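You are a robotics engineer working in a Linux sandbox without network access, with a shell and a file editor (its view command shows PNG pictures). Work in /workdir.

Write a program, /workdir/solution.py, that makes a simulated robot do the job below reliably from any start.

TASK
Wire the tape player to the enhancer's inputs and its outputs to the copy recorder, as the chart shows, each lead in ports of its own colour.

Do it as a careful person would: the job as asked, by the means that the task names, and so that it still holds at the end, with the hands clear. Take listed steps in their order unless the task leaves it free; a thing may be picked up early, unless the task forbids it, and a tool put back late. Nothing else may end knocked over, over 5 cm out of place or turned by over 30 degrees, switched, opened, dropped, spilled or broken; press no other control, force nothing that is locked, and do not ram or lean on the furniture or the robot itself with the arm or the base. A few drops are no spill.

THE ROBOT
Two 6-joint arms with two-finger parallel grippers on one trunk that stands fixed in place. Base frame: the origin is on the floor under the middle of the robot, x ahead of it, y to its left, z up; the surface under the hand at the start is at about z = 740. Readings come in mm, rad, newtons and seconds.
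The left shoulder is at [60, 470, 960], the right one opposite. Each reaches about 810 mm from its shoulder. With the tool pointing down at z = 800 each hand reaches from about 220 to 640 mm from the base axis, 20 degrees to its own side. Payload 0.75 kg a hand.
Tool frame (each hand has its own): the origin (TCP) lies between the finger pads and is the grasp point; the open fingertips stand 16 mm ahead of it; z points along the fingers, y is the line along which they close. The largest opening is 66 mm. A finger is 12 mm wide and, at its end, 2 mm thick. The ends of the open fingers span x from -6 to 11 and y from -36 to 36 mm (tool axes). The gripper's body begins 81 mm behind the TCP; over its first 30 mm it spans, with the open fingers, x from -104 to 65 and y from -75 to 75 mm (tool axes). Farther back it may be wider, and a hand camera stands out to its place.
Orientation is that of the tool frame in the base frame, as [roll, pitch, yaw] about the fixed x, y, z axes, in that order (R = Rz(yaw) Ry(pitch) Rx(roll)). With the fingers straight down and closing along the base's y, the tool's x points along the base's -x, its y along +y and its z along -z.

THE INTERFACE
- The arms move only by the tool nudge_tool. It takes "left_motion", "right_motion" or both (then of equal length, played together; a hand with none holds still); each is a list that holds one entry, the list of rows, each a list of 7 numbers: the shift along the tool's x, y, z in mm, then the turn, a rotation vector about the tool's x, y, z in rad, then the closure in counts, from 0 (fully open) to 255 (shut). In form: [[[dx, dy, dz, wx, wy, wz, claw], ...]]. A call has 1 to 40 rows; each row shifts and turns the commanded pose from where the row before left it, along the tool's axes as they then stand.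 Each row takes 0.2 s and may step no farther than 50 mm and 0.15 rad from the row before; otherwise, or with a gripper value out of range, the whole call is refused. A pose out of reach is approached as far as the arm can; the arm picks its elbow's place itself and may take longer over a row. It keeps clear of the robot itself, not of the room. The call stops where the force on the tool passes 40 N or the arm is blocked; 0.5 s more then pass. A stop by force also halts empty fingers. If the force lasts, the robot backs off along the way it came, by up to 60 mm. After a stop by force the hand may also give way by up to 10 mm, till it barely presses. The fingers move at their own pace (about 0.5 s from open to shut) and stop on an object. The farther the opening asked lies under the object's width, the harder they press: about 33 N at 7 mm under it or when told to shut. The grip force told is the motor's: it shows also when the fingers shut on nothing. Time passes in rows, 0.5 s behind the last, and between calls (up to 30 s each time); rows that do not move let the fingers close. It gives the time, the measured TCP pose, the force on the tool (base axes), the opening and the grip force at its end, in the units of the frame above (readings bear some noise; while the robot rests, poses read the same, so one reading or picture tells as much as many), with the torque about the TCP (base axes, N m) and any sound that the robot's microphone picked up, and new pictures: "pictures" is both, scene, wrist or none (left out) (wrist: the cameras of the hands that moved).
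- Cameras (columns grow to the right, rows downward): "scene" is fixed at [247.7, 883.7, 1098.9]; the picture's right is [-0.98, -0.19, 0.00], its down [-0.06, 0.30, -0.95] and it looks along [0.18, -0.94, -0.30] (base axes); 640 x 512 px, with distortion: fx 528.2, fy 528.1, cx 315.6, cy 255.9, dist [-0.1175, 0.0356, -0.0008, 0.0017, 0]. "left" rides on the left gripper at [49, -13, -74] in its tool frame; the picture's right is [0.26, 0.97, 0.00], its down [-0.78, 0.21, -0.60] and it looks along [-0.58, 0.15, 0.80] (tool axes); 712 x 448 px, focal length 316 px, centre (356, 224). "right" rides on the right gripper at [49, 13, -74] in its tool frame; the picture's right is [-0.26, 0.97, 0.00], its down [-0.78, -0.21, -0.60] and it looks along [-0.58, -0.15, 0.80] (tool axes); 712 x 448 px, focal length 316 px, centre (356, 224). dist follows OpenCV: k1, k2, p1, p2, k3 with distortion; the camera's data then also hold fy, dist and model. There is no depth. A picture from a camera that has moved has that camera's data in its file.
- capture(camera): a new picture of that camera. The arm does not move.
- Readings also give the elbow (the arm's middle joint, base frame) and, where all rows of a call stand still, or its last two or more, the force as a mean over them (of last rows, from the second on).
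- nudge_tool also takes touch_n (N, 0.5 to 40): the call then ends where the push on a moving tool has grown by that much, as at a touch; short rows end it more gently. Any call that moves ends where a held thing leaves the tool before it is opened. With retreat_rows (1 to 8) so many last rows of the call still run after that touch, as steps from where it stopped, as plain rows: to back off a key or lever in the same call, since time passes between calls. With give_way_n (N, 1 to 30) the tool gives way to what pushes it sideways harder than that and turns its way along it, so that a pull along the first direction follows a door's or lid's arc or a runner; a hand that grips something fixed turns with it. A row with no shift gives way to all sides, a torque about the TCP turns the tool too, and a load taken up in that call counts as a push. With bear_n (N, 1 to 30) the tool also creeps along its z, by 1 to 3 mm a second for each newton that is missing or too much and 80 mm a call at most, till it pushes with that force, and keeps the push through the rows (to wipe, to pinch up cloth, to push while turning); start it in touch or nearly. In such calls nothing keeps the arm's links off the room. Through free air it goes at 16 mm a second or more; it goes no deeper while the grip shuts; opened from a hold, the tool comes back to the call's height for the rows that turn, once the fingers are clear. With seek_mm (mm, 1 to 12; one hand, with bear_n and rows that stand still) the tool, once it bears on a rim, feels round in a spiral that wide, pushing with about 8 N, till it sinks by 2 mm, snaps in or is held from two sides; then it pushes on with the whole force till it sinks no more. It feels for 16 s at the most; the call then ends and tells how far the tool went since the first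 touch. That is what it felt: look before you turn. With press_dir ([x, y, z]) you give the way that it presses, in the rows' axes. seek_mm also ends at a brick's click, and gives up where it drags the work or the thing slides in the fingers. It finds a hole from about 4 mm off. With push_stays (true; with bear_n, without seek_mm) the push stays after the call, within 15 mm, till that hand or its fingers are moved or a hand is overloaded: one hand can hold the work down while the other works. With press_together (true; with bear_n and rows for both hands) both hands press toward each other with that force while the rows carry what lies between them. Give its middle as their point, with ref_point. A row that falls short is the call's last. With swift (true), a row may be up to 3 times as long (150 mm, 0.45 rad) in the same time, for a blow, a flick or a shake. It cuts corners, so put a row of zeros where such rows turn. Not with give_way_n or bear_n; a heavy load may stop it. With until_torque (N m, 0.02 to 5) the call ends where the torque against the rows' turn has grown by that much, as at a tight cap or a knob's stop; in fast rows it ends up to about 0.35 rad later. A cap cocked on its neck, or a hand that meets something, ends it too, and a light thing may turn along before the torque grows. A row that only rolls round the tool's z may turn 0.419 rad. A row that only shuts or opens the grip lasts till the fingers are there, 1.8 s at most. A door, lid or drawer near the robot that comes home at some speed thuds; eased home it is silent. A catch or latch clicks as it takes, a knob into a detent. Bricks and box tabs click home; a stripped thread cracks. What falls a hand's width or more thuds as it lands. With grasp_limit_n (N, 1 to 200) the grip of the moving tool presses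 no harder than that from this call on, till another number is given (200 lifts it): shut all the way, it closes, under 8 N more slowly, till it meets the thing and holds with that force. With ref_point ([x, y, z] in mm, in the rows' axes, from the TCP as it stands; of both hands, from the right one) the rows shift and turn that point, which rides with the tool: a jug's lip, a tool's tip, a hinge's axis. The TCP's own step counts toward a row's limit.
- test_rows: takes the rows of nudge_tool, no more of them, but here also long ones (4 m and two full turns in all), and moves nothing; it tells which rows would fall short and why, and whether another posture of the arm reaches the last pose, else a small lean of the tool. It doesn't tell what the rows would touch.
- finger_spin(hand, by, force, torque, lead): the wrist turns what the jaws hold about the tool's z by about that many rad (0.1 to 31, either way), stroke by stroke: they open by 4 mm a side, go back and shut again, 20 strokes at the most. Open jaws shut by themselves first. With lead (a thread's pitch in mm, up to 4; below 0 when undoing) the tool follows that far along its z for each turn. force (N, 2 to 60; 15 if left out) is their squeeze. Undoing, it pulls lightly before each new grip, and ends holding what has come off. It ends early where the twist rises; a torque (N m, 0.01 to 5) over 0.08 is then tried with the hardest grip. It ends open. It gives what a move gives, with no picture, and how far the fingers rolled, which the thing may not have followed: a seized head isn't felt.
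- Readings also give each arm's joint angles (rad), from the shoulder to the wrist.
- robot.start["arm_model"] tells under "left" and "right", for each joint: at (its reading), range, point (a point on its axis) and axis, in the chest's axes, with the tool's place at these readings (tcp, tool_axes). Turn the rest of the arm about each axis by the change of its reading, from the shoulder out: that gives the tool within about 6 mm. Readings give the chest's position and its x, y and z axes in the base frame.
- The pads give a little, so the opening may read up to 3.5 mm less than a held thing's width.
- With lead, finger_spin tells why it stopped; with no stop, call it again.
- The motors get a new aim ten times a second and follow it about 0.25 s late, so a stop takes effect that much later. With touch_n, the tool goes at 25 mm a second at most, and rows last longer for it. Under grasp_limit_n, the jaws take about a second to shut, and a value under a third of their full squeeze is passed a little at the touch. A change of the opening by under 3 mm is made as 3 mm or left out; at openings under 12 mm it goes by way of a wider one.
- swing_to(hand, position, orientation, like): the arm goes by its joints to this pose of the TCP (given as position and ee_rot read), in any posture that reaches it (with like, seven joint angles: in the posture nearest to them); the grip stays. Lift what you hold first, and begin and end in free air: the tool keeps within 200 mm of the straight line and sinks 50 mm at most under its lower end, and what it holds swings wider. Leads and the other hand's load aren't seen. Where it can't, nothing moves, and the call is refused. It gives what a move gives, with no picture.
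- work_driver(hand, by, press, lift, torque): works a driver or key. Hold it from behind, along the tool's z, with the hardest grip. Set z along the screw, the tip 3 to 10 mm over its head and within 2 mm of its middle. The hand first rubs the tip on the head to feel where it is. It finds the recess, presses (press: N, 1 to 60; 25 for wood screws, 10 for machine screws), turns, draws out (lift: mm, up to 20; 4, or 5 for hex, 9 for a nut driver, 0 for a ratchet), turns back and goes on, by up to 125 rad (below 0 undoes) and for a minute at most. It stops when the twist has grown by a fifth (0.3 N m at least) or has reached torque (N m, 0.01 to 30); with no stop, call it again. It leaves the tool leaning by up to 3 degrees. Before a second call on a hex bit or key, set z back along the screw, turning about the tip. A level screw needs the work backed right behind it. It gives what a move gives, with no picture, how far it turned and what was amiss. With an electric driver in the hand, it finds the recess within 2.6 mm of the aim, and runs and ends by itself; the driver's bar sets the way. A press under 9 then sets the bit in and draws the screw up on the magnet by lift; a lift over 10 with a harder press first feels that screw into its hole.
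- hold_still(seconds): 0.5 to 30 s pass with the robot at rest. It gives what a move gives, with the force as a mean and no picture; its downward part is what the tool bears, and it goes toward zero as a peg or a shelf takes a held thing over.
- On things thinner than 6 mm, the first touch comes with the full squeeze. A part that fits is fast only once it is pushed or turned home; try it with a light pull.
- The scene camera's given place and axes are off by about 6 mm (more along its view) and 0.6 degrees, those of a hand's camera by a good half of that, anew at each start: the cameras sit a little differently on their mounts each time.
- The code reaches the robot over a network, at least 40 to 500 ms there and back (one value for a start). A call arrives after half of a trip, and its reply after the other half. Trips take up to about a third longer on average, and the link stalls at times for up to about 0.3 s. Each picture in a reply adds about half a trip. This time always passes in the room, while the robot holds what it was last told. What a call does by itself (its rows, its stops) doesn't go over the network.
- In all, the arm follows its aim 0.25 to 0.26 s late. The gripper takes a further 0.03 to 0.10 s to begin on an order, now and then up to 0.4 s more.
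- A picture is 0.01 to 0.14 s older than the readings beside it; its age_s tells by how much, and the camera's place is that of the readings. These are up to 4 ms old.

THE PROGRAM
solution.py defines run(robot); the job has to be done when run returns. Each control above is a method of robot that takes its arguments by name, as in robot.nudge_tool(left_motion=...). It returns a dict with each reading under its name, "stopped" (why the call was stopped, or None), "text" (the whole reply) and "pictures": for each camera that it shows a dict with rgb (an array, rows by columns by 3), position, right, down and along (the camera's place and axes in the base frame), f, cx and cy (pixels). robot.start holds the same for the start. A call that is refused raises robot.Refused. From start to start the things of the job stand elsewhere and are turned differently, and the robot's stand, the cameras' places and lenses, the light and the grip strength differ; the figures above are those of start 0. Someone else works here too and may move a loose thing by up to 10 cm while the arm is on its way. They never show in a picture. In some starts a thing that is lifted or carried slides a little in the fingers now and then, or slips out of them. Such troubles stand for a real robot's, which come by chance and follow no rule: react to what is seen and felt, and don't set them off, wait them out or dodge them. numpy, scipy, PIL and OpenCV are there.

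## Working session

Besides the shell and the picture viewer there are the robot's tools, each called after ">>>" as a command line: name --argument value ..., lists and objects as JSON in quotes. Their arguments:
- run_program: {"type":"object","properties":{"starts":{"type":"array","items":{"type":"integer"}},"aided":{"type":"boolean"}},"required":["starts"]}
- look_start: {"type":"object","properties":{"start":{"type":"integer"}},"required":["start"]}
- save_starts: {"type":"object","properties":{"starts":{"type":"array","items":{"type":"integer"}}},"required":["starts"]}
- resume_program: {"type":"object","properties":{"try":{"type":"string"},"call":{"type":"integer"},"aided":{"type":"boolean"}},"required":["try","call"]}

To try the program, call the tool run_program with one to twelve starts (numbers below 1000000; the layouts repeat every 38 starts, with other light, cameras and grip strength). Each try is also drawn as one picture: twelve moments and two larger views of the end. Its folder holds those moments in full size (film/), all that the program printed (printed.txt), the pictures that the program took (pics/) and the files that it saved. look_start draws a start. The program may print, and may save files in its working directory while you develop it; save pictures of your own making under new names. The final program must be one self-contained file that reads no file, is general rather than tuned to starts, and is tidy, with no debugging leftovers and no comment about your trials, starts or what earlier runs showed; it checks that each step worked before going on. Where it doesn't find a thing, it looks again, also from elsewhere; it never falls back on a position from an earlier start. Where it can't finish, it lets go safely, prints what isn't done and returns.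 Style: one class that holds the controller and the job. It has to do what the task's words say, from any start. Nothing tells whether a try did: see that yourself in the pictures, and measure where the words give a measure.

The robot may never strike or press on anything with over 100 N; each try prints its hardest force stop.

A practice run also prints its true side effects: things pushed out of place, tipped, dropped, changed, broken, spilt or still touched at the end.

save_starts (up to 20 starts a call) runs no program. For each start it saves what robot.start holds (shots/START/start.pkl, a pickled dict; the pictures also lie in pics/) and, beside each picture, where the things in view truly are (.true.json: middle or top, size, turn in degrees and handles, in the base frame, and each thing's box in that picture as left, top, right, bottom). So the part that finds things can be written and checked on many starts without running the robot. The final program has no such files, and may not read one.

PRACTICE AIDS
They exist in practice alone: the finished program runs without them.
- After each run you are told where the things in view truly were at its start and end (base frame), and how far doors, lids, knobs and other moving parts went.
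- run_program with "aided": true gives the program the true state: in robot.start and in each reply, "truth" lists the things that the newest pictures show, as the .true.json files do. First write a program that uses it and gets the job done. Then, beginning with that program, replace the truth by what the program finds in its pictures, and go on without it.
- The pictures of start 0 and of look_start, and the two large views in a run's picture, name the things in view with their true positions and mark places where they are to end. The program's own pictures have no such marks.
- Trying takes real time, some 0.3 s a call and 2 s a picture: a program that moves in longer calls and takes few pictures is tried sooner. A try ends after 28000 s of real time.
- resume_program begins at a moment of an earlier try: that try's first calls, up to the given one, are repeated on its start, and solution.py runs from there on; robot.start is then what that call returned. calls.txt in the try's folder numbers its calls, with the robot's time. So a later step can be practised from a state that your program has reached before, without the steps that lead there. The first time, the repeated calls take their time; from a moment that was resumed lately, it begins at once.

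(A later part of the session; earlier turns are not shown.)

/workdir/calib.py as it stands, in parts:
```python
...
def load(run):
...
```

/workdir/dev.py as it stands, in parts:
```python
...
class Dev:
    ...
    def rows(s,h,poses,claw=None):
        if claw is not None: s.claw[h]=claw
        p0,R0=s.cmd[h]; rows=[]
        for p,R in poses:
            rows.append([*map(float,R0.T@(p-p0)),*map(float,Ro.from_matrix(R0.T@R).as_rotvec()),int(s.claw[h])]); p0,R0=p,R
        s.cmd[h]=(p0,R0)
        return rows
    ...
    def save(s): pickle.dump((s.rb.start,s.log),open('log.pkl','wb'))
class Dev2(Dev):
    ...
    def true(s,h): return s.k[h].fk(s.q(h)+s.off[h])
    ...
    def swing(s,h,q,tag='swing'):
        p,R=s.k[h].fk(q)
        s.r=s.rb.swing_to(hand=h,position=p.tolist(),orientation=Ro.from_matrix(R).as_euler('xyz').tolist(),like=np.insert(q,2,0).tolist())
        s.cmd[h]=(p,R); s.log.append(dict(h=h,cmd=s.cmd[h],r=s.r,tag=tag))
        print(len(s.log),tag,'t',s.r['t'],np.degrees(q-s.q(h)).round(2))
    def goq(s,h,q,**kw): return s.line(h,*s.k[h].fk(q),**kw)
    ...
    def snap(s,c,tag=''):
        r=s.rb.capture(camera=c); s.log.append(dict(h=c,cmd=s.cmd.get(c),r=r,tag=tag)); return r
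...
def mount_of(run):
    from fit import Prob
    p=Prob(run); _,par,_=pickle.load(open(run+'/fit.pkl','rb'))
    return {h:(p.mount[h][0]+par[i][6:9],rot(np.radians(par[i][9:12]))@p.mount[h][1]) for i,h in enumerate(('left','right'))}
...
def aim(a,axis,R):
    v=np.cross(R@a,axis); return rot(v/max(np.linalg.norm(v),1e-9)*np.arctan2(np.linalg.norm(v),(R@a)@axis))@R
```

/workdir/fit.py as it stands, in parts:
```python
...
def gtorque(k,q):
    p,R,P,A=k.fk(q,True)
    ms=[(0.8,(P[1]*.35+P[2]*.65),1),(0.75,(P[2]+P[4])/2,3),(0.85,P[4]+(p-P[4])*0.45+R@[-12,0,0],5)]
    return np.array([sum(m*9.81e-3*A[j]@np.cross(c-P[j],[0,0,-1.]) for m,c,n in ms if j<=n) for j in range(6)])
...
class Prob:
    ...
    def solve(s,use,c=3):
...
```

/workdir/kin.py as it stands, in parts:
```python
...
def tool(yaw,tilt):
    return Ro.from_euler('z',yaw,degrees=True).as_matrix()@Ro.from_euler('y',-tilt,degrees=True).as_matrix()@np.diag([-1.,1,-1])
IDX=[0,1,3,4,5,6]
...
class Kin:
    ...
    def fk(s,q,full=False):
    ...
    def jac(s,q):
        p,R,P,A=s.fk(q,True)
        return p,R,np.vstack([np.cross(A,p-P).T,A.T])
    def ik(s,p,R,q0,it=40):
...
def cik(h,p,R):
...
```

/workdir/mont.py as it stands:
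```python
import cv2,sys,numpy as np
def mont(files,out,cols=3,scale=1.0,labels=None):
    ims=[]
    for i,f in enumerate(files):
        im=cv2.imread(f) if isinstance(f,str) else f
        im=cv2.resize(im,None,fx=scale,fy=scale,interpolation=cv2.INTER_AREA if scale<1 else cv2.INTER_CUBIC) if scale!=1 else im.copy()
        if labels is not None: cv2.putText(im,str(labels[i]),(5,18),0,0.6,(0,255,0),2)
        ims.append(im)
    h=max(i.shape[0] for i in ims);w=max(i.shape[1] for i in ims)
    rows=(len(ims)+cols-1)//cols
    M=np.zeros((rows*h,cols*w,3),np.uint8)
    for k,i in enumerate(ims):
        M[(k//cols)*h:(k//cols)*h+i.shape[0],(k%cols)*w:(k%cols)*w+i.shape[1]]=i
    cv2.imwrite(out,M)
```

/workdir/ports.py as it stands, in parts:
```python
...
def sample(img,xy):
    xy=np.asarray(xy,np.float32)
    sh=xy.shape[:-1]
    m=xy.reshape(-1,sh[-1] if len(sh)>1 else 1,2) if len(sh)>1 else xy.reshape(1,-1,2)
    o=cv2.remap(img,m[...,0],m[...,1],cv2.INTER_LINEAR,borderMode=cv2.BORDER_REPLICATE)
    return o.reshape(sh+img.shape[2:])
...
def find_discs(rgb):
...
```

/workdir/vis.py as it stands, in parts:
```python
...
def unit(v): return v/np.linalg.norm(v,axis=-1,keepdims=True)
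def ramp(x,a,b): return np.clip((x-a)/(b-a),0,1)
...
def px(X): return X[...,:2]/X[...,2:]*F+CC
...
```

View /workdir/v/a.png

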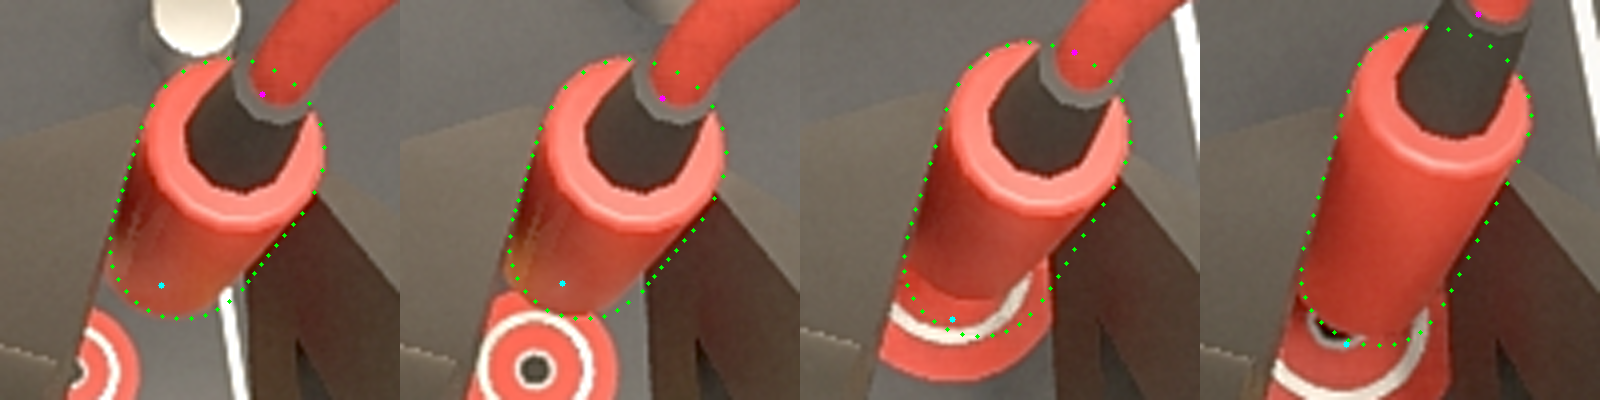

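```bash
cd /workdir; cat > idk.py <<'E'
import pickle
from kin import *
from fit import gtorque
from scipy.optimize import least_squares
np.set_printoptions(precision=2,suppress=True,linewidth=150)
D=[];W=[];Js=[];G=[];tags=[]
for run,sl in (('008_start0',slice(1,None)),('006_start0',slice(1,16)),('007_start0',slice(0,None))):
  s,L=pickle.load(open(f'runs/{run}/log.pkl','rb'))
  k=Kin(pickle.load(open('shots/0/start.pkl','rb')),'left')
  for l in L[sl]:
    r=l['r']
    if l['h']!='left' or 'left_position' not in r or r['pictures'] and 'left_moment' not in r: continue
    q=np.array(r['left_joint angles'])[IDX];qc=k.ik(*l['cmd'],q)[0];J=k.jac(q)[2];J[:3]/=1000
    D.append(qc-q);W.append(np.r_[r['left_contact_force'],r['left_moment']]);Js.append(J);G.append(gtorque(k,q));tags.append(run[:3])
D,W,Js,G=map(np.array,(D,W,Js,G));tags=np.array(tags)
T=np.einsum('nij,ni->nj',Js,W)
for i in list(range(5,40,3))+list(np.where(tags!='008')[0][7:]): print(tags[i],np.degrees(D[i]),T[i],W[i])
E
python3 idk.py
```

```text
008 [-0.19 -1.1  -0.44  0.27  0.22 -0.87] [-0.   -0.14 -0.83  0.01 -0.4   0.13] [ 2.9  -3.1  -0.2  -0.05  0.07  0.13]
008 [-0.23 -2.    0.34 -1.03 -0.46  0.69] [ 1.09  0.46 -0.95 -0.05 -0.85 -0.  ] [ 3.9  -6.   -1.3   0.05  0.01  0.06]
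008 [-0.38 -2.62  0.16 -0.44 -0.5   0.03] [ 0.4   1.24 -0.92 -0.09 -0.89 -0.01] [ 6.6  -7.   -2.7   0.05  0.03  0.04]
008 [-0.31 -2.2  -0.32  0.09 -0.19 -0.47] [ 1.33  2.26  0.09  0.12 -0.73  0.01] [ 3.9  -6.3  -3.9   0.05 -0.03  0.1 ]
008 [ 0.19 -1.3  -1.05 -0.33 -0.15  0.6 ] [-0.64  0.03  0.94 -0.01  0.6  -0.1 ] [-3.    4.2   0.4   0.03 -0.06 -0.11]
008 [ 0.12 -0.4  -1.32  0.29 -0.17 -0.4 ] [-0.59 -0.37  1.67  0.25  1.15  0.06] [-7.2   7.9   1.4  -0.06  0.    0.02]
008 [ 0.22 -0.41 -1.25  0.16  0.04 -0.47] [-0.11 -1.52 -0.38 -0.11  0.29 -0.02] [-2.1   2.1   2.6   0.09  0.02  0.07]
008 [ 0.37 -0.78 -0.83 -0.26 -0.09  0.09] [-1.28 -0.49  1.31  0.11  1.23  0.03] [-5.2   7.6   1.7   0.    0.    0.06]
008 [ 0.18 -0.62 -0.81 -0.33 -0.28  0.53] [-1.69 -0.37  1.24 -0.06  1.2  -0.09] [-3.9   7.6   1.5   0.04 -0.05 -0.07]
008 [-0.32 -1.58  0.09 -0.72 -0.37  0.2 ] [ 0.96 -0.11 -1.35 -0.08 -0.96  0.03] [ 4.2  -6.3  -0.6   0.03  0.07  0.05]
008 [-0.19 -2.42 -0.04 -0.65 -0.07 -0.01] [ 1.23  1.47 -1.03  0.11 -1.22  0.13] [ 6.4  -9.   -3.4  -0.04  0.09  0.13]
008 [-0.28 -2.4  -0.06 -0.52 -0.46 -0.11] [ 1.33  1.55 -0.74  0.02 -1.09  0.02] [ 5.4  -7.9  -3.3   0.01 -0.02  0.05]
006 [-0.05 -1.57 -0.39 -0.19  0.52  0.21] [-0.33  1.41  0.15 -0.12 -0.52 -0.07] [ 1.6  -1.2  -3.8  -0.01 -0.11  0.  ]
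006 [-0.23 -0.11 -0.18  0.74  0.02 -0.84] [ 0.42 -0.82 -0.52  0.18  0.32  0.05] [-0.4  -0.9   1.6  -0.05  0.09 -0.01]
006 [-0.23 -0.02 -0.33  0.79 -0.08 -0.94] [ 0.24 -3.02  0.01  0.03  0.73  0.03] [-3.5   4.    8.5   0.14 -0.09  0.11]
006 [ 0.06  0.64 -0.49  1.12 -0.56 -1.13] [-0.28 -6.01  1.28 -0.2   1.53  0.07] [-8.4  12.7  18.6   0.22 -0.18  0.24]
006 [ 0.35  1.2  -0.67  1.15 -1.04 -0.97] [-1.27 -8.66  2.42 -0.45  2.29  0.18] [-11.4   21.1   28.1    0.43   0.1    0.13]
007 [-0.24 -2.43 -0.28 -0.18 -0.55 -0.54] [ 0.22  0.69 -0.49  0.12 -0.68  0.12] [ 3.6  -4.2  -1.3  -0.02  0.1   0.12]
007 [-0.16 -0.29 -0.59 -0.64  0.11  0.41] [ 1.05 -0.86 -0.8  -0.   -0.42 -0.03] [ 0.1  -2.3   1.1   0.08  0.03  0.03]
007 [ 0.    0.08 -0.66 -0.1  -0.27  0.12] [-0.8  -3.44 -0.06 -0.23  1.3  -0.05] [-7.    8.3   7.5   0.13  0.07  0.04]
007 [ 0.   -0.53 -0.24 -0.49 -0.53  0.48] [-0.97 -1.5   0.71 -0.07  1.21  0.01] [-5.7   7.4   4.1   0.01 -0.03  0.04]
007 [ 0.   -1.26  0.02 -0.59 -0.17  0.83] [ 0.89 -1.05 -1.62 -0.16 -0.97 -0.04] [ 3.4  -5.1   0.4   0.07  0.04  0.  ]
007 [ 0.12 -0.87 -0.17 -0.48 -0.08  0.81] [-0.2  -1.1  -1.99 -0.44 -1.04  0.02] [ 5.5  -5.1  -0.2  -0.02 -0.28  0.1 ]
007 [ 0.12 -0.47 -0.32 -0.49 -0.11  0.62] [-0.26 -2.16 -1.35 -0.28 -0.18 -0.03] [ 0.9  -0.4   3.2   0.11  0.09  0.03]
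007 [ 0.12 -0.07 -0.31 -0.55 -0.29  0.72] [-0.41 -3.84 -1.47 -0.35  0.36 -0.05] [-2.4   3.    6.8   0.2   0.17  0.07]
007 [ 0.    0.11 -0.31 -0.45 -0.47  0.81] [ 0.68 -3.98 -0.98 -0.1   0.59  0.  ] [-6.1   4.3   7.7   0.17  0.19  0.11]
007 [ 0.12  0.24 -0.33 -0.16 -0.18  0.5 ] [ 0.4  -5.39 -2.37 -0.46  0.08 -0.06] [-3.5   2.4   9.    0.18  0.06  0.08]
007 [ 0.12  0.49 -0.36 -0.06 -0.23  0.59] [-0.25 -6.29 -1.77 -0.47  0.89 -0.05] [-7.6   7.7  11.7   0.15  0.05  0.06]
007 [ 0.12  0.69 -0.13 -0.35 -0.73  1.08] [-1.26 -7.94 -0.64 -0.49  2.35 -0.08] [-15.5   17.5   16.7    0.08   0.01  -0.03]
```

```bash
cd /workdir; sed -i '$d' idk.py; cat >> idk.py <<'E'
def model(x):
    tau=np.exp(x[:6])*(D+np.radians(x[6:12]))+x[12]*G
    Wt=np.diag(np.exp(x[14:20]))
    A=Js@Wt@Js.transpose(0,2,1)+np.exp(x[13])*np.diag([0,0,0,1,1,1.])
    return np.linalg.solve(A,(Js@Wt@tau[...,None]))[...,0]
x0=np.r_[np.log([43,265,227,10,37,10]),np.zeros(6),0,0,np.zeros(6)]
for free in (0,1):
    r=least_squares(lambda x:np.r_[((model(x)-W)*[1,1,1,20,20,20]).ravel(),x[14:]*(0.1 if free else 100),x[6:12]*.3],x0,loss='soft_l1')
    x=r.x;print('kp',np.exp(x[:6]),'bias',x[6:12],'g',x[12],'lam',np.exp(x[13]),np.exp(x[14:]),'res',(model(x)-W).std(0),W.std(0))
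E
python3 idk.py
```

```text
kp [   13.53     0.       0.       0.01   163.74 42269.56] bias [-2.2   0.    0.   -0.03 -0.24 -4.27] g -0.004775906504929596 lam 62967468729.87738 [1. 1. 1. 1. 1. 1.] res [4.89 5.51 4.25 0.07 0.08 0.06] [4.97 5.42 4.19 0.07 0.08 0.06]
kp [ 64.23   0.     0.07   0.   558.61   0.43] bias [ 0.    0.   -0.   -0.   -0.02  0.01] g -0.00580549163161029 lam 286847.92664383847 [148.2   13.33   0.    19.57   0.02   0.99] res [4.4  5.54 4.16 0.07 0.08 0.06] [4.97 5.42 4.19 0.07 0.08 0.06]
```

```bash
cd /workdir; cat >> vis.py <<'E'
def amount(rgb,col):
    im=cv2.GaussianBlur(rgb.astype(np.float32),(0,0),0.6)
    r,g,b=im[...,0],im[...,1],im[...,2]
    if col=='red': return np.sqrt(np.clip(r-1.45*g,0,None)+10)
    if col=='yellow': return np.sqrt(np.clip(g-1.5*b,0,None)+10)
    return np.sqrt(b+10)
def outline2(c,a):
    e1=unit(-(c-(c@a)*a)); e2=np.cross(a,e1); D=np.linalg.norm(c-(c@a)*a)
    t0=np.arccos(min(6.5/D,1))
    P=[];T=[];S=[]
    def arc(s,r,ts,sg):
        for t in ts:
            n=np.cos(t)*e1+np.sin(t)*e2
            P.append(c+s*a+r*n); T.append(-np.sin(t)*e1+np.cos(t)*e2); S.append(sg*n)
    for sg in (1,-1):
        n=np.cos(t0)*e1+sg*np.sin(t0)*e2
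        for s in np.linspace(-11,11,9): P.append(c+s*a+6.5*n); T.append(a); S.append(n)
    arc(RF[0],RF[1],np.linspace(-t0+.15,t0-.15,13),1)
    for sg in (1,-1): arc(-RF[0],RF[1],sg*np.linspace(t0+.1,2.45,6),1)
    arc(-13,RB,np.linspace(-1.6,1.6,13),-1)
    P,T,S=np.array(P),np.array(T),np.array(S)
    u=px(P); t=unit(px(P+.1*T)-u); n=np.c_[t[:,1],-t[:,0]]
    n*=np.sign(((px(P+.1*S)-u)*n).sum(1))[:,None]
    return u,n
RF=(12.7,6.4);RB=3.7
def fit_plug2(m,pose,x,iters=(7,5,3,2,2)):
    nx=len(x)
    for reach in iters:
        u,n=outline2(*pose(x))
        s=np.arange(-reach-1,reach+1.1,0.5)
        pr=sample(m,u[:,None]+s[None,:,None]*n[:,None]); s=s[2:-2]
        g=(pr[:,:-4]-pr[:,4:])*(1-0.3*np.abs(s)/reach); k=g.argmax(1); best=g.max(1)
        w=np.clip(g-0.5*best[:,None],0,None)*(np.abs(s-s[k][:,None])<2)+1e-9
        d=(w*s).sum(1)/w.sum(1); ok=ramp(best,0.3,1.2)
        J=np.array([((outline2(*pose(x+1e-2*e))[0]-u)*n).sum(1)/1e-2 for e in np.eye(nx)]).T
        dx=np.zeros(nx)
        for _ in range(4):
            W=ok/(1+((d-J@dx)/(0.3*reach))**2)/0.7**2
            dx=np.linalg.solve(J.T@(J*W[:,None])+np.eye(nx),J.T@(W*d)-x)
        x=x+dx
    e=d-J@dx
    return x,np.mean(ok*(np.abs(e)<1)),(u,n,d,ok)
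def crop2(rgb,c,a,info,W=45,sc=5):
    o=np.clip((px(c)-W).astype(int),0,None)
    im=(255*(rgb[o[1]:o[1]+2*W,o[0]:o[0]+2*W,::-1]/255.)**.7).astype('uint8')
    im=cv2.resize(im,None,fx=sc,fy=sc,interpolation=cv2.INTER_CUBIC)
    for p in outline2(c,a)[0]: cv2.circle(im,tuple(((p-o+.5)*sc).astype(int)),2,(0,255,0),-1)
    u,n,d,ok=info
    for p in (u+n*d[:,None])[ok>.3]: cv2.circle(im,tuple(((p-o+.5)*sc).astype(int)),1,(255,0,0),-1)
    for s,col in ((26,(255,255,0)),(-22,(255,0,255))): cv2.circle(im,tuple(((px(c+s*a)-o+.5)*sc).astype(int)),3,col,-1)
    return im
E
cat >> dev.py <<'E'
def inhand(rgb,col,mt,c0,th):
    def tp(x):
        t=np.radians(th+6*x[3]); return c0+x[:3]*[3,2,3],unit(np.array([-np.cos(t),0.04*x[4],np.sin(t)]))
    def pose(x):
        c,a=tp(x); return mt[1].T@(c-mt[0]),mt[1].T@a
    x,s,info=fit_plug2(amount(rgb,col),pose,np.zeros(5),(9,7,5,3,2,2))
    return *tp(x),s,crop2(rgb,*pose(x),info)
E
python3 -c "
from dev import *
from mont import *
np.set_printoptions(precision=2,suppress=True)
mt=mount_of('runs/005_start0')['left']
ims=[]
for run,sl in (('006',slice(18,None)),('007',slice(0,None)),('009',slice(0,None))):
  s,L=pickle.load(open(f'runs/{run}_start0/log.pkl','rb'))
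  for l in L[sl]:
    if 'left' not in l['r']['pictures']: continue
    c,a,sc,im=inhand(l['r']['pictures']['left']['rgb'],'red',mt,np.array([3.5,0,12]),42);print(c,a,round(sc,2),np.degrees(np.arcsin(a[2])).round(1),c+26*a);ims.append(im)
mont(ims[:10],'v/a.png',5,0.85)
"
```

```text
[ 4.21  3.68 12.87] [-0.76  0.01  0.64] 0.96 40.1 [-15.67   3.98  29.63]
[ 3.78 -0.15 13.01] [-0.73  0.02  0.68] 0.97 43.0 [-15.23   0.28  30.75]
[ 3.36  0.02 13.7 ] [-0.74  0.01  0.68] 0.98 42.5 [-15.8    0.34  31.27]
[ 3.6  -0.01 13.81] [-0.74  0.    0.67] 0.89 41.9 [-15.75   0.09  31.18]
[ 3.57  0.1  13.83] [-0.75  0.02  0.66] 0.88 41.6 [-15.86   0.49  31.1 ]
[ 3.35 -0.11 11.76] [-0.8   0.02  0.59] 0.79 36.5 [-17.55   0.39  27.22]
[ 3.78 -0.32 11.33] [-0.88  0.    0.47] 0.79 27.8 [-19.22  -0.25  23.44]
[ 3.43  0.06 14.21] [-0.75  0.    0.66] 0.88 41.6 [-16.     0.15  31.47]
[ 3.42  0.16 14.09] [-0.75  0.01  0.66] 0.77 41.0 [-16.2    0.48  31.15]
[ 3.19 -0.04 11.69] [-0.82  0.02  0.58] 0.75 35.1 [-18.08   0.53  26.64]
[ 4.05  0.04 13.63] [-0.9   0.01  0.44] 0.85 26.3 [-19.26   0.27  25.15]
```

View /workdir/v/a.png

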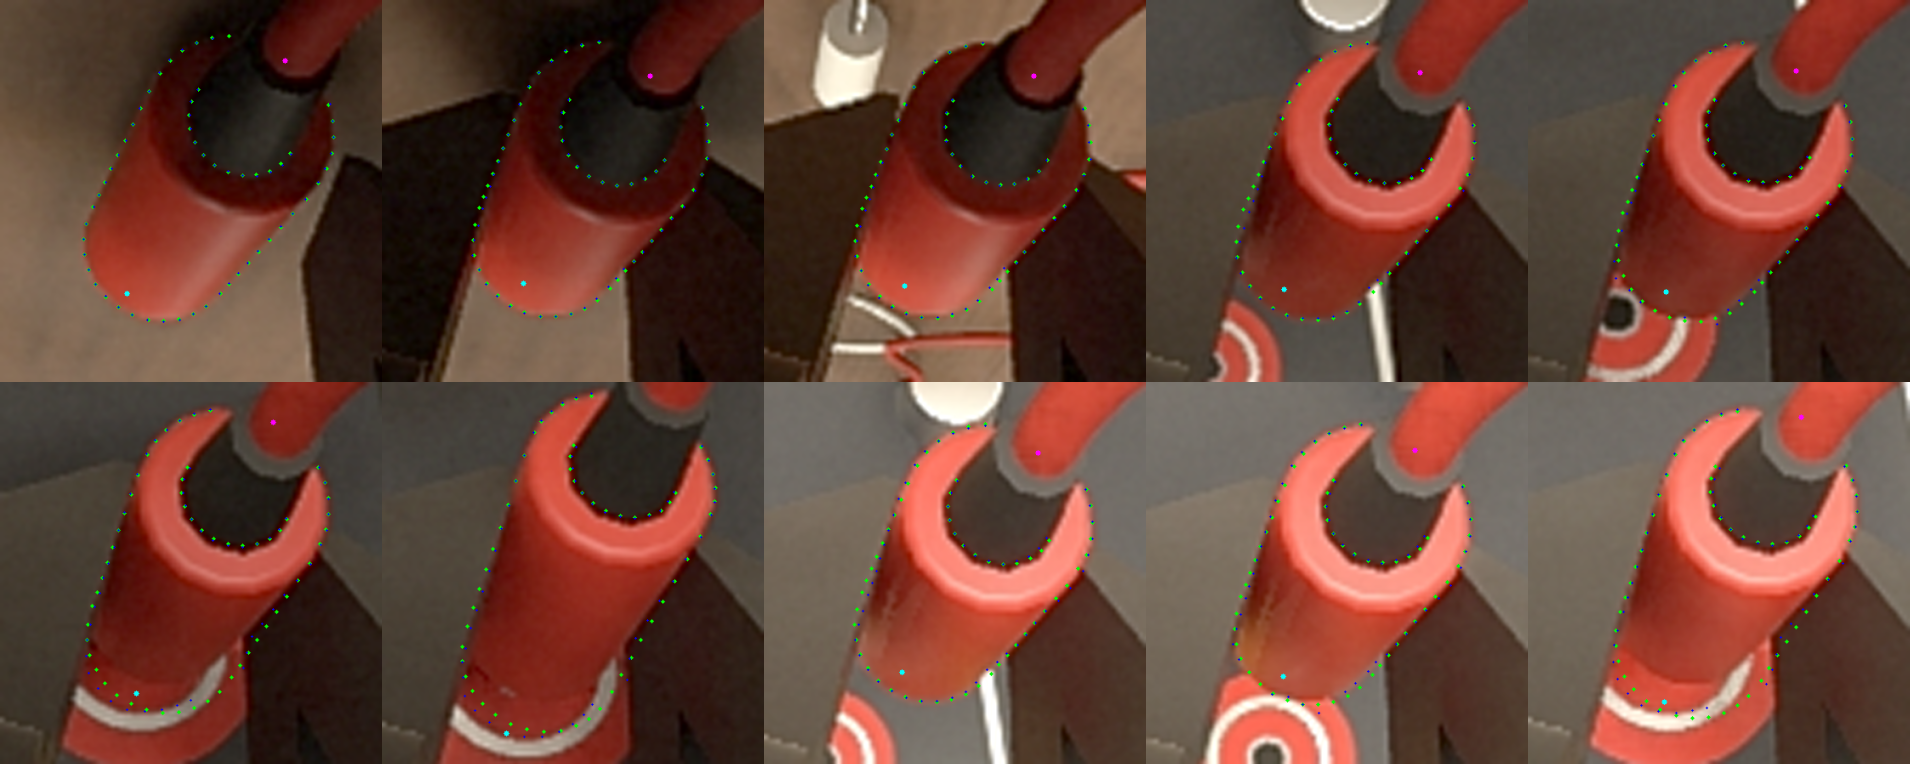

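```bash
cd /workdir; cat > ins.py <<'E'
import sys
from dev import *
from ports import find_discs
KP=np.array([43,265,227,10.3,37.1,10.4])
class T(Dev2):
    def setup(s,h,col,j,c,a,R,ax):
        s.h=h;s.col=col;s.mt=mount_of('/workdir/runs/005_start0')[h];s.c=np.array(c);s.a=unit(np.array(a));s.port=s.X[j].copy();s.R=R;s.ax=np.array(ax,float);s.j=j
    def look(s,tag,upd=True):
        h=s.h;r=s.snap(h,tag); rgb=r['pictures'][h]['rgb']; c1,a1,sc,im=inhand(rgb,s.col,s.mt,s.c,np.degrees(np.arcsin(s.a[2]))); cv2.imwrite(f'in_{tag}.png',im); print('inhand',c1,np.degrees(np.arcsin(a1)),round(sc,2),'tip',c1+26*a1)
        if upd: s.c,s.a=c1,a1
        p,R=s.true(h); o=p+R@s.mt[0];E=[]
        for e in find_discs(rgb):
            v=R@s.mt[1]@np.r_[(e['c']-CC)/F,1]; X=o+v*((s.port-o)@s.ax)/(v@s.ax); j=np.linalg.norm(s.X[:12]-X,axis=1).argmin()
            if np.linalg.norm(X-s.X[j])<5: E.append(X-s.X[j])
        print('   discs',*E,'est',p+R@(c1+a1)-s.port,'truth',[(np.array(t['centre'])-s.port,t['tilt']) for t in r.get('truth',[]) if t['name']==s.col+' plug' and np.linalg.norm(t['centre']-p)<40])
        return E
    def Q(s,gap,off=0):
        R=aim(s.a,s.ax,s.R); return cik(s.h,s.port+off-gap*s.ax-R@(s.c+26*s.a),R)[0]-s.off[s.h]
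    def tip(s,pr=True):
        p,R=s.true(s.h); e=p+R@(s.c+26*s.a)-s.port
        if pr: print('     tip',e,R@s.a,s.r[s.h+'_contact_force'],s.r['stopped'],[l for l in s.r['text'].split('\n') if not l.startswith(('t:','left','right','chest','stops'))])
        return e
    def play(s,qs,claw=None,**kw):
        s.r=s.rb.nudge_tool(**{s.h+'_motion':[s.rows(s.h,[s.k[s.h].fk(q) for q in qs],claw)]},**kw)
    def align(s,gap,off=0,tol=0.8):
        h=s.h;dq=s.Q(gap+20)-s.Q(gap)
        back=np.where(dq>0,1,-1)*np.maximum(np.abs(dq),np.radians([0.9,2.6,1.9,1.2,1.0,1.2]))
        lag=np.radians([0,2.0,.5,0,0,0]) if s.ax[2] else np.radians([0,1,.5,0,0,0])
        for i in range(10):
            q=s.Q(gap+(10 if i==0 else 0),off);dn=q-lag
            s.play([dn+back,dn+back,dn+back/2,dn]); e=s.tip()-off
            lag+=(s.q(h)-q)*(1 if i<2 else 0.5)
            if i>0 and np.linalg.norm(e-(e@s.ax)*s.ax)<tol: break
        print('lag',np.degrees(lag),'back',np.degrees(back)); s.lag=lag
E
cat > solution.py <<'E'
import sys; sys.path.insert(0,'/workdir')
from ins import *
def run(robot):
    sys.stdout=open('out.txt','w',buffering=1)
    np.set_printoptions(precision=2,suppress=True,linewidth=200)
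    d=T(robot,'/workdir/runs/005_start0'); h='left'
    d.setup(h,'red',5,[3.5,0,13.7],[-.74,0,.67],tool(160,-50),[0,0,-1])
    try:
        d.swing(h,d.Q(130)); E=d.look('a')
        d.goq(h,d.Q(75)); E+=d.look('b',False); d.port+=np.mean(E,0)
        d.align(7)
        d.look('c',False)
        d.r=robot.nudge_tool(left_motion=[[[0]*6+[255]]*5],bear_n=20,seek_mm=4,press_dir=d.a.tolist()); print(d.r['t']); d.tip(); print(d.r['text'][-600:])
        d.look('d',False); d.snap('scene')
    finally: d.save()
E
```

```text
(no output)
```

>>> resume_program --try "runs/006_start0" --call 21 --aided true

```text
start 0: the program ran to its end; ended at 44 s after 11 calls; force stops 0; side effects: dub right1 lead b is still touched; picture: runs/010_start0/film.png
truly, at the start (base frame, mm): red lead middle [351.0, 226.0, 742.0]; red plug middle [351.0, 399.0, 746.0], turned 165.0 degrees; red plug middle [337.0, 52.0, 746.0], turned 166.0 degrees; yellow lead middle [467.0, 239.0, 743.0]; yellow plug middle [503.0, 405.0, 746.0], turned 169.0 degrees; yellow plug middle [416.0, 72.0, 746.0], turned 177.0 degrees; white lead middle [462.0, 213.0, 743.0]; white plug middle [431.0, 380.0, 746.0], turned -1.0 degrees; white plug middle [495.0, 39.0, 746.0], turned -177.0 degrees; white lead middle [324.0, -284.0, 742.0]; white plug middle [321.0, -110.0, 746.0], turned 11.0 degrees; white plug middle [314.0, -458.0, 746.0], turned 11.0 degrees; red lead middle [390.0, -225.0, 743.0]; red plug middle [399.0, -50.0, 746.0], turned 7.0 degrees; red plug middle [367.0, -397.0, 746.0], turned -7.0 degrees; yellow lead middle [463.0, -177.0, 742.0]
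truly, at the end (base frame, mm): red lead middle [553.0, 76.0, 796.0]; red plug middle [456.0, 189.0, 747.0], turned -3.0 degrees; red plug middle [562.0, -16.0, 801.0], turned 156.0 degrees; yellow lead middle [473.0, 234.0, 744.0]; yellow plug middle [503.0, 405.0, 747.0], turned 160.0 degrees; yellow plug middle [417.0, 69.0, 747.0], turned 161.0 degrees; white lead middle [465.0, 212.0, 743.0]; white plug middle [432.0, 380.0, 747.0], turned 6.0 degrees; white plug middle [495.0, 39.0, 746.0], turned -177.0 degrees; white lead middle [324.0, -284.0, 742.0]; white plug middle [321.0, -110.0, 746.0], turned 11.0 degrees; white plug middle [314.0, -458.0, 746.0], turned 11.0 degrees; red lead middle [390.0, -225.0, 743.0]; red plug middle [399.0, -50.0, 746.0], turned 7.0 degrees; red plug middle [367.0, -397.0, 746.0], turned -7.0 degrees; yellow lead middle [463.0, -177.0, 742.0]
```

```bash
cd /workdir; R=$(ls -d runs/*|tail -1); cat $R/out.txt; python3 -c "
from mont import *
mont(['$R/in_%s.png'%t for t in 'acd'],'v/a.png',4,0.7)"
```

```text
1 swing t 27.9 [-0.19 -2.38 -0.14 -0.28 -0.57 -0.62]
inhand [ 3.29  0.1  14.51] [-48.38  -0.05  41.62] 0.82 tip [-16.14   0.07  31.78]
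   discs [-0.37 -0.69  0.01] est [ -3.44   1.15 122.93] truth [(array([ -5.36,   2.91, 128.02]), 2)]
3  left t 29.3 p [548.   -4.2 885.9] err [-3.4  1.4 -9.6] [0.7 0.9 0. ] F [0.7, -2.7, 1.0] w 11.2 None ['stops so far: 1, the hardest at 47 N']
inhand [ 3.39  0.21 14.56] [-48.45   0.5   41.55] 0.84 tip [-16.07   0.44  31.81]
   discs [-0.49 -0.14  0.33] est [-3.34  1.62 89.73] truth [(array([-5.36,  2.91, 94.02]), 0)]
     tip [ 5.25 -0.12 36.08] [ 0.01 -0.02 -1.  ] [1.8, -1.5, 2.0] None []
     tip [-1.07 -0.31  6.01] [-0.   -0.01 -1.  ] [-2.1, 2.6, 1.7] None []
     tip [0.11 0.03 6.72] [ 0.    0.01 -1.  ] [0.7, -1.6, 2.0] None []
lag [-0.27  0.41  0.65 -0.1  -0.01  0.39] back [-0.9  -2.6  -1.9   2.54  1.45 -2.99]
inhand [ 3.2   0.27 13.68] [-51.09   1.52  38.87] 0.86 tip [-17.03   0.96  30.  ]
   discs [-0.48  0.14  0.17] est [-0.73 -0.07 32.2 ] truth [(array([-0.93,  1.33, 36.85]), 2)]
43.9
     tip [  3.41  -0.52 -15.25] [ 0.05 -0.01 -1.  ] [-1.3, 0.6, 2.4] stopped in row 5 (left hand): it sank and bears again, or is held from two sides; the commanded pose is now the measured one ['the left tool went since the first touch: [1.5, -0.6, -10.3]', 'heard: snap', 'stopped in row 5 (left hand): it sank and bears again, or is held from two sides; the commanded pose is now the measured one']
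.09, 0.54]
right_moment: [-0.01, 0.06, 0.0]
right_grip_width: 66.1
right_grasp_force: 0.1
right_joint angles: [-0.098, -0.187, 0.0, 1.71, 0.002, 1.593, -0.098]
right_elbow: [63.0, -470.0, 1266.0]
left joints allow a turn about the tool's z of: [1.222, -4.712]
the left tool went since the first touch: [1.5, -0.6, -10.3]
chest position: [-0.1, 0.2, 960.2]
chest axes: [[1.0, 0.0, 0.0001], [0.0, 1.0, 0.0], [-0.0001, 0.0, 1.0]]
heard: snap
stops so far: 1, the hardest at 47 N
stopped in row 5 (left hand): it sank and bears again, or is held from two sides; the commanded pose is now the measured one
inhand [ 3.59 -0.06 13.12] [-56.46  -0.76  33.53] 0.91 tip [-18.08  -0.4   27.48]
   discs [-1.34  2.3   0.18] est [ 1.33  0.33 10.83] truth [(array([ 1.07,  0.33, 15.85]), 2)]
```

View /workdir/v/a.png

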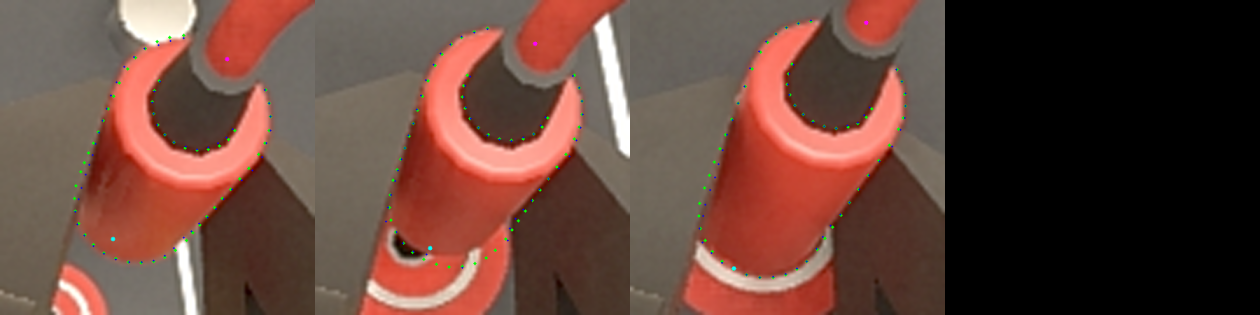

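```bash
cd /workdir; ls; ls runs; wc -l *.py
```

```text
__pycache__
calib.py
dev.py
f0.txt
f4.txt
fit.py
idk.py
ins.py
kin.py
mont.py
pics
ports.py
rect.py
runs
shots
show.py
solution.py
start0
v
vis.py
003_start9
004_start0
005_start0
005_start4
006_start0
007_start0
008_start0
009_start0
010_start0
   59 calib.py
   89 dev.py
   78 fit.py
   25 idk.py
   34 ins.py
   59 kin.py
   14 mont.py
   39 ports.py
   41 rect.py
    9 show.py
   15 solution.py
  106 vis.py
  568 total
```

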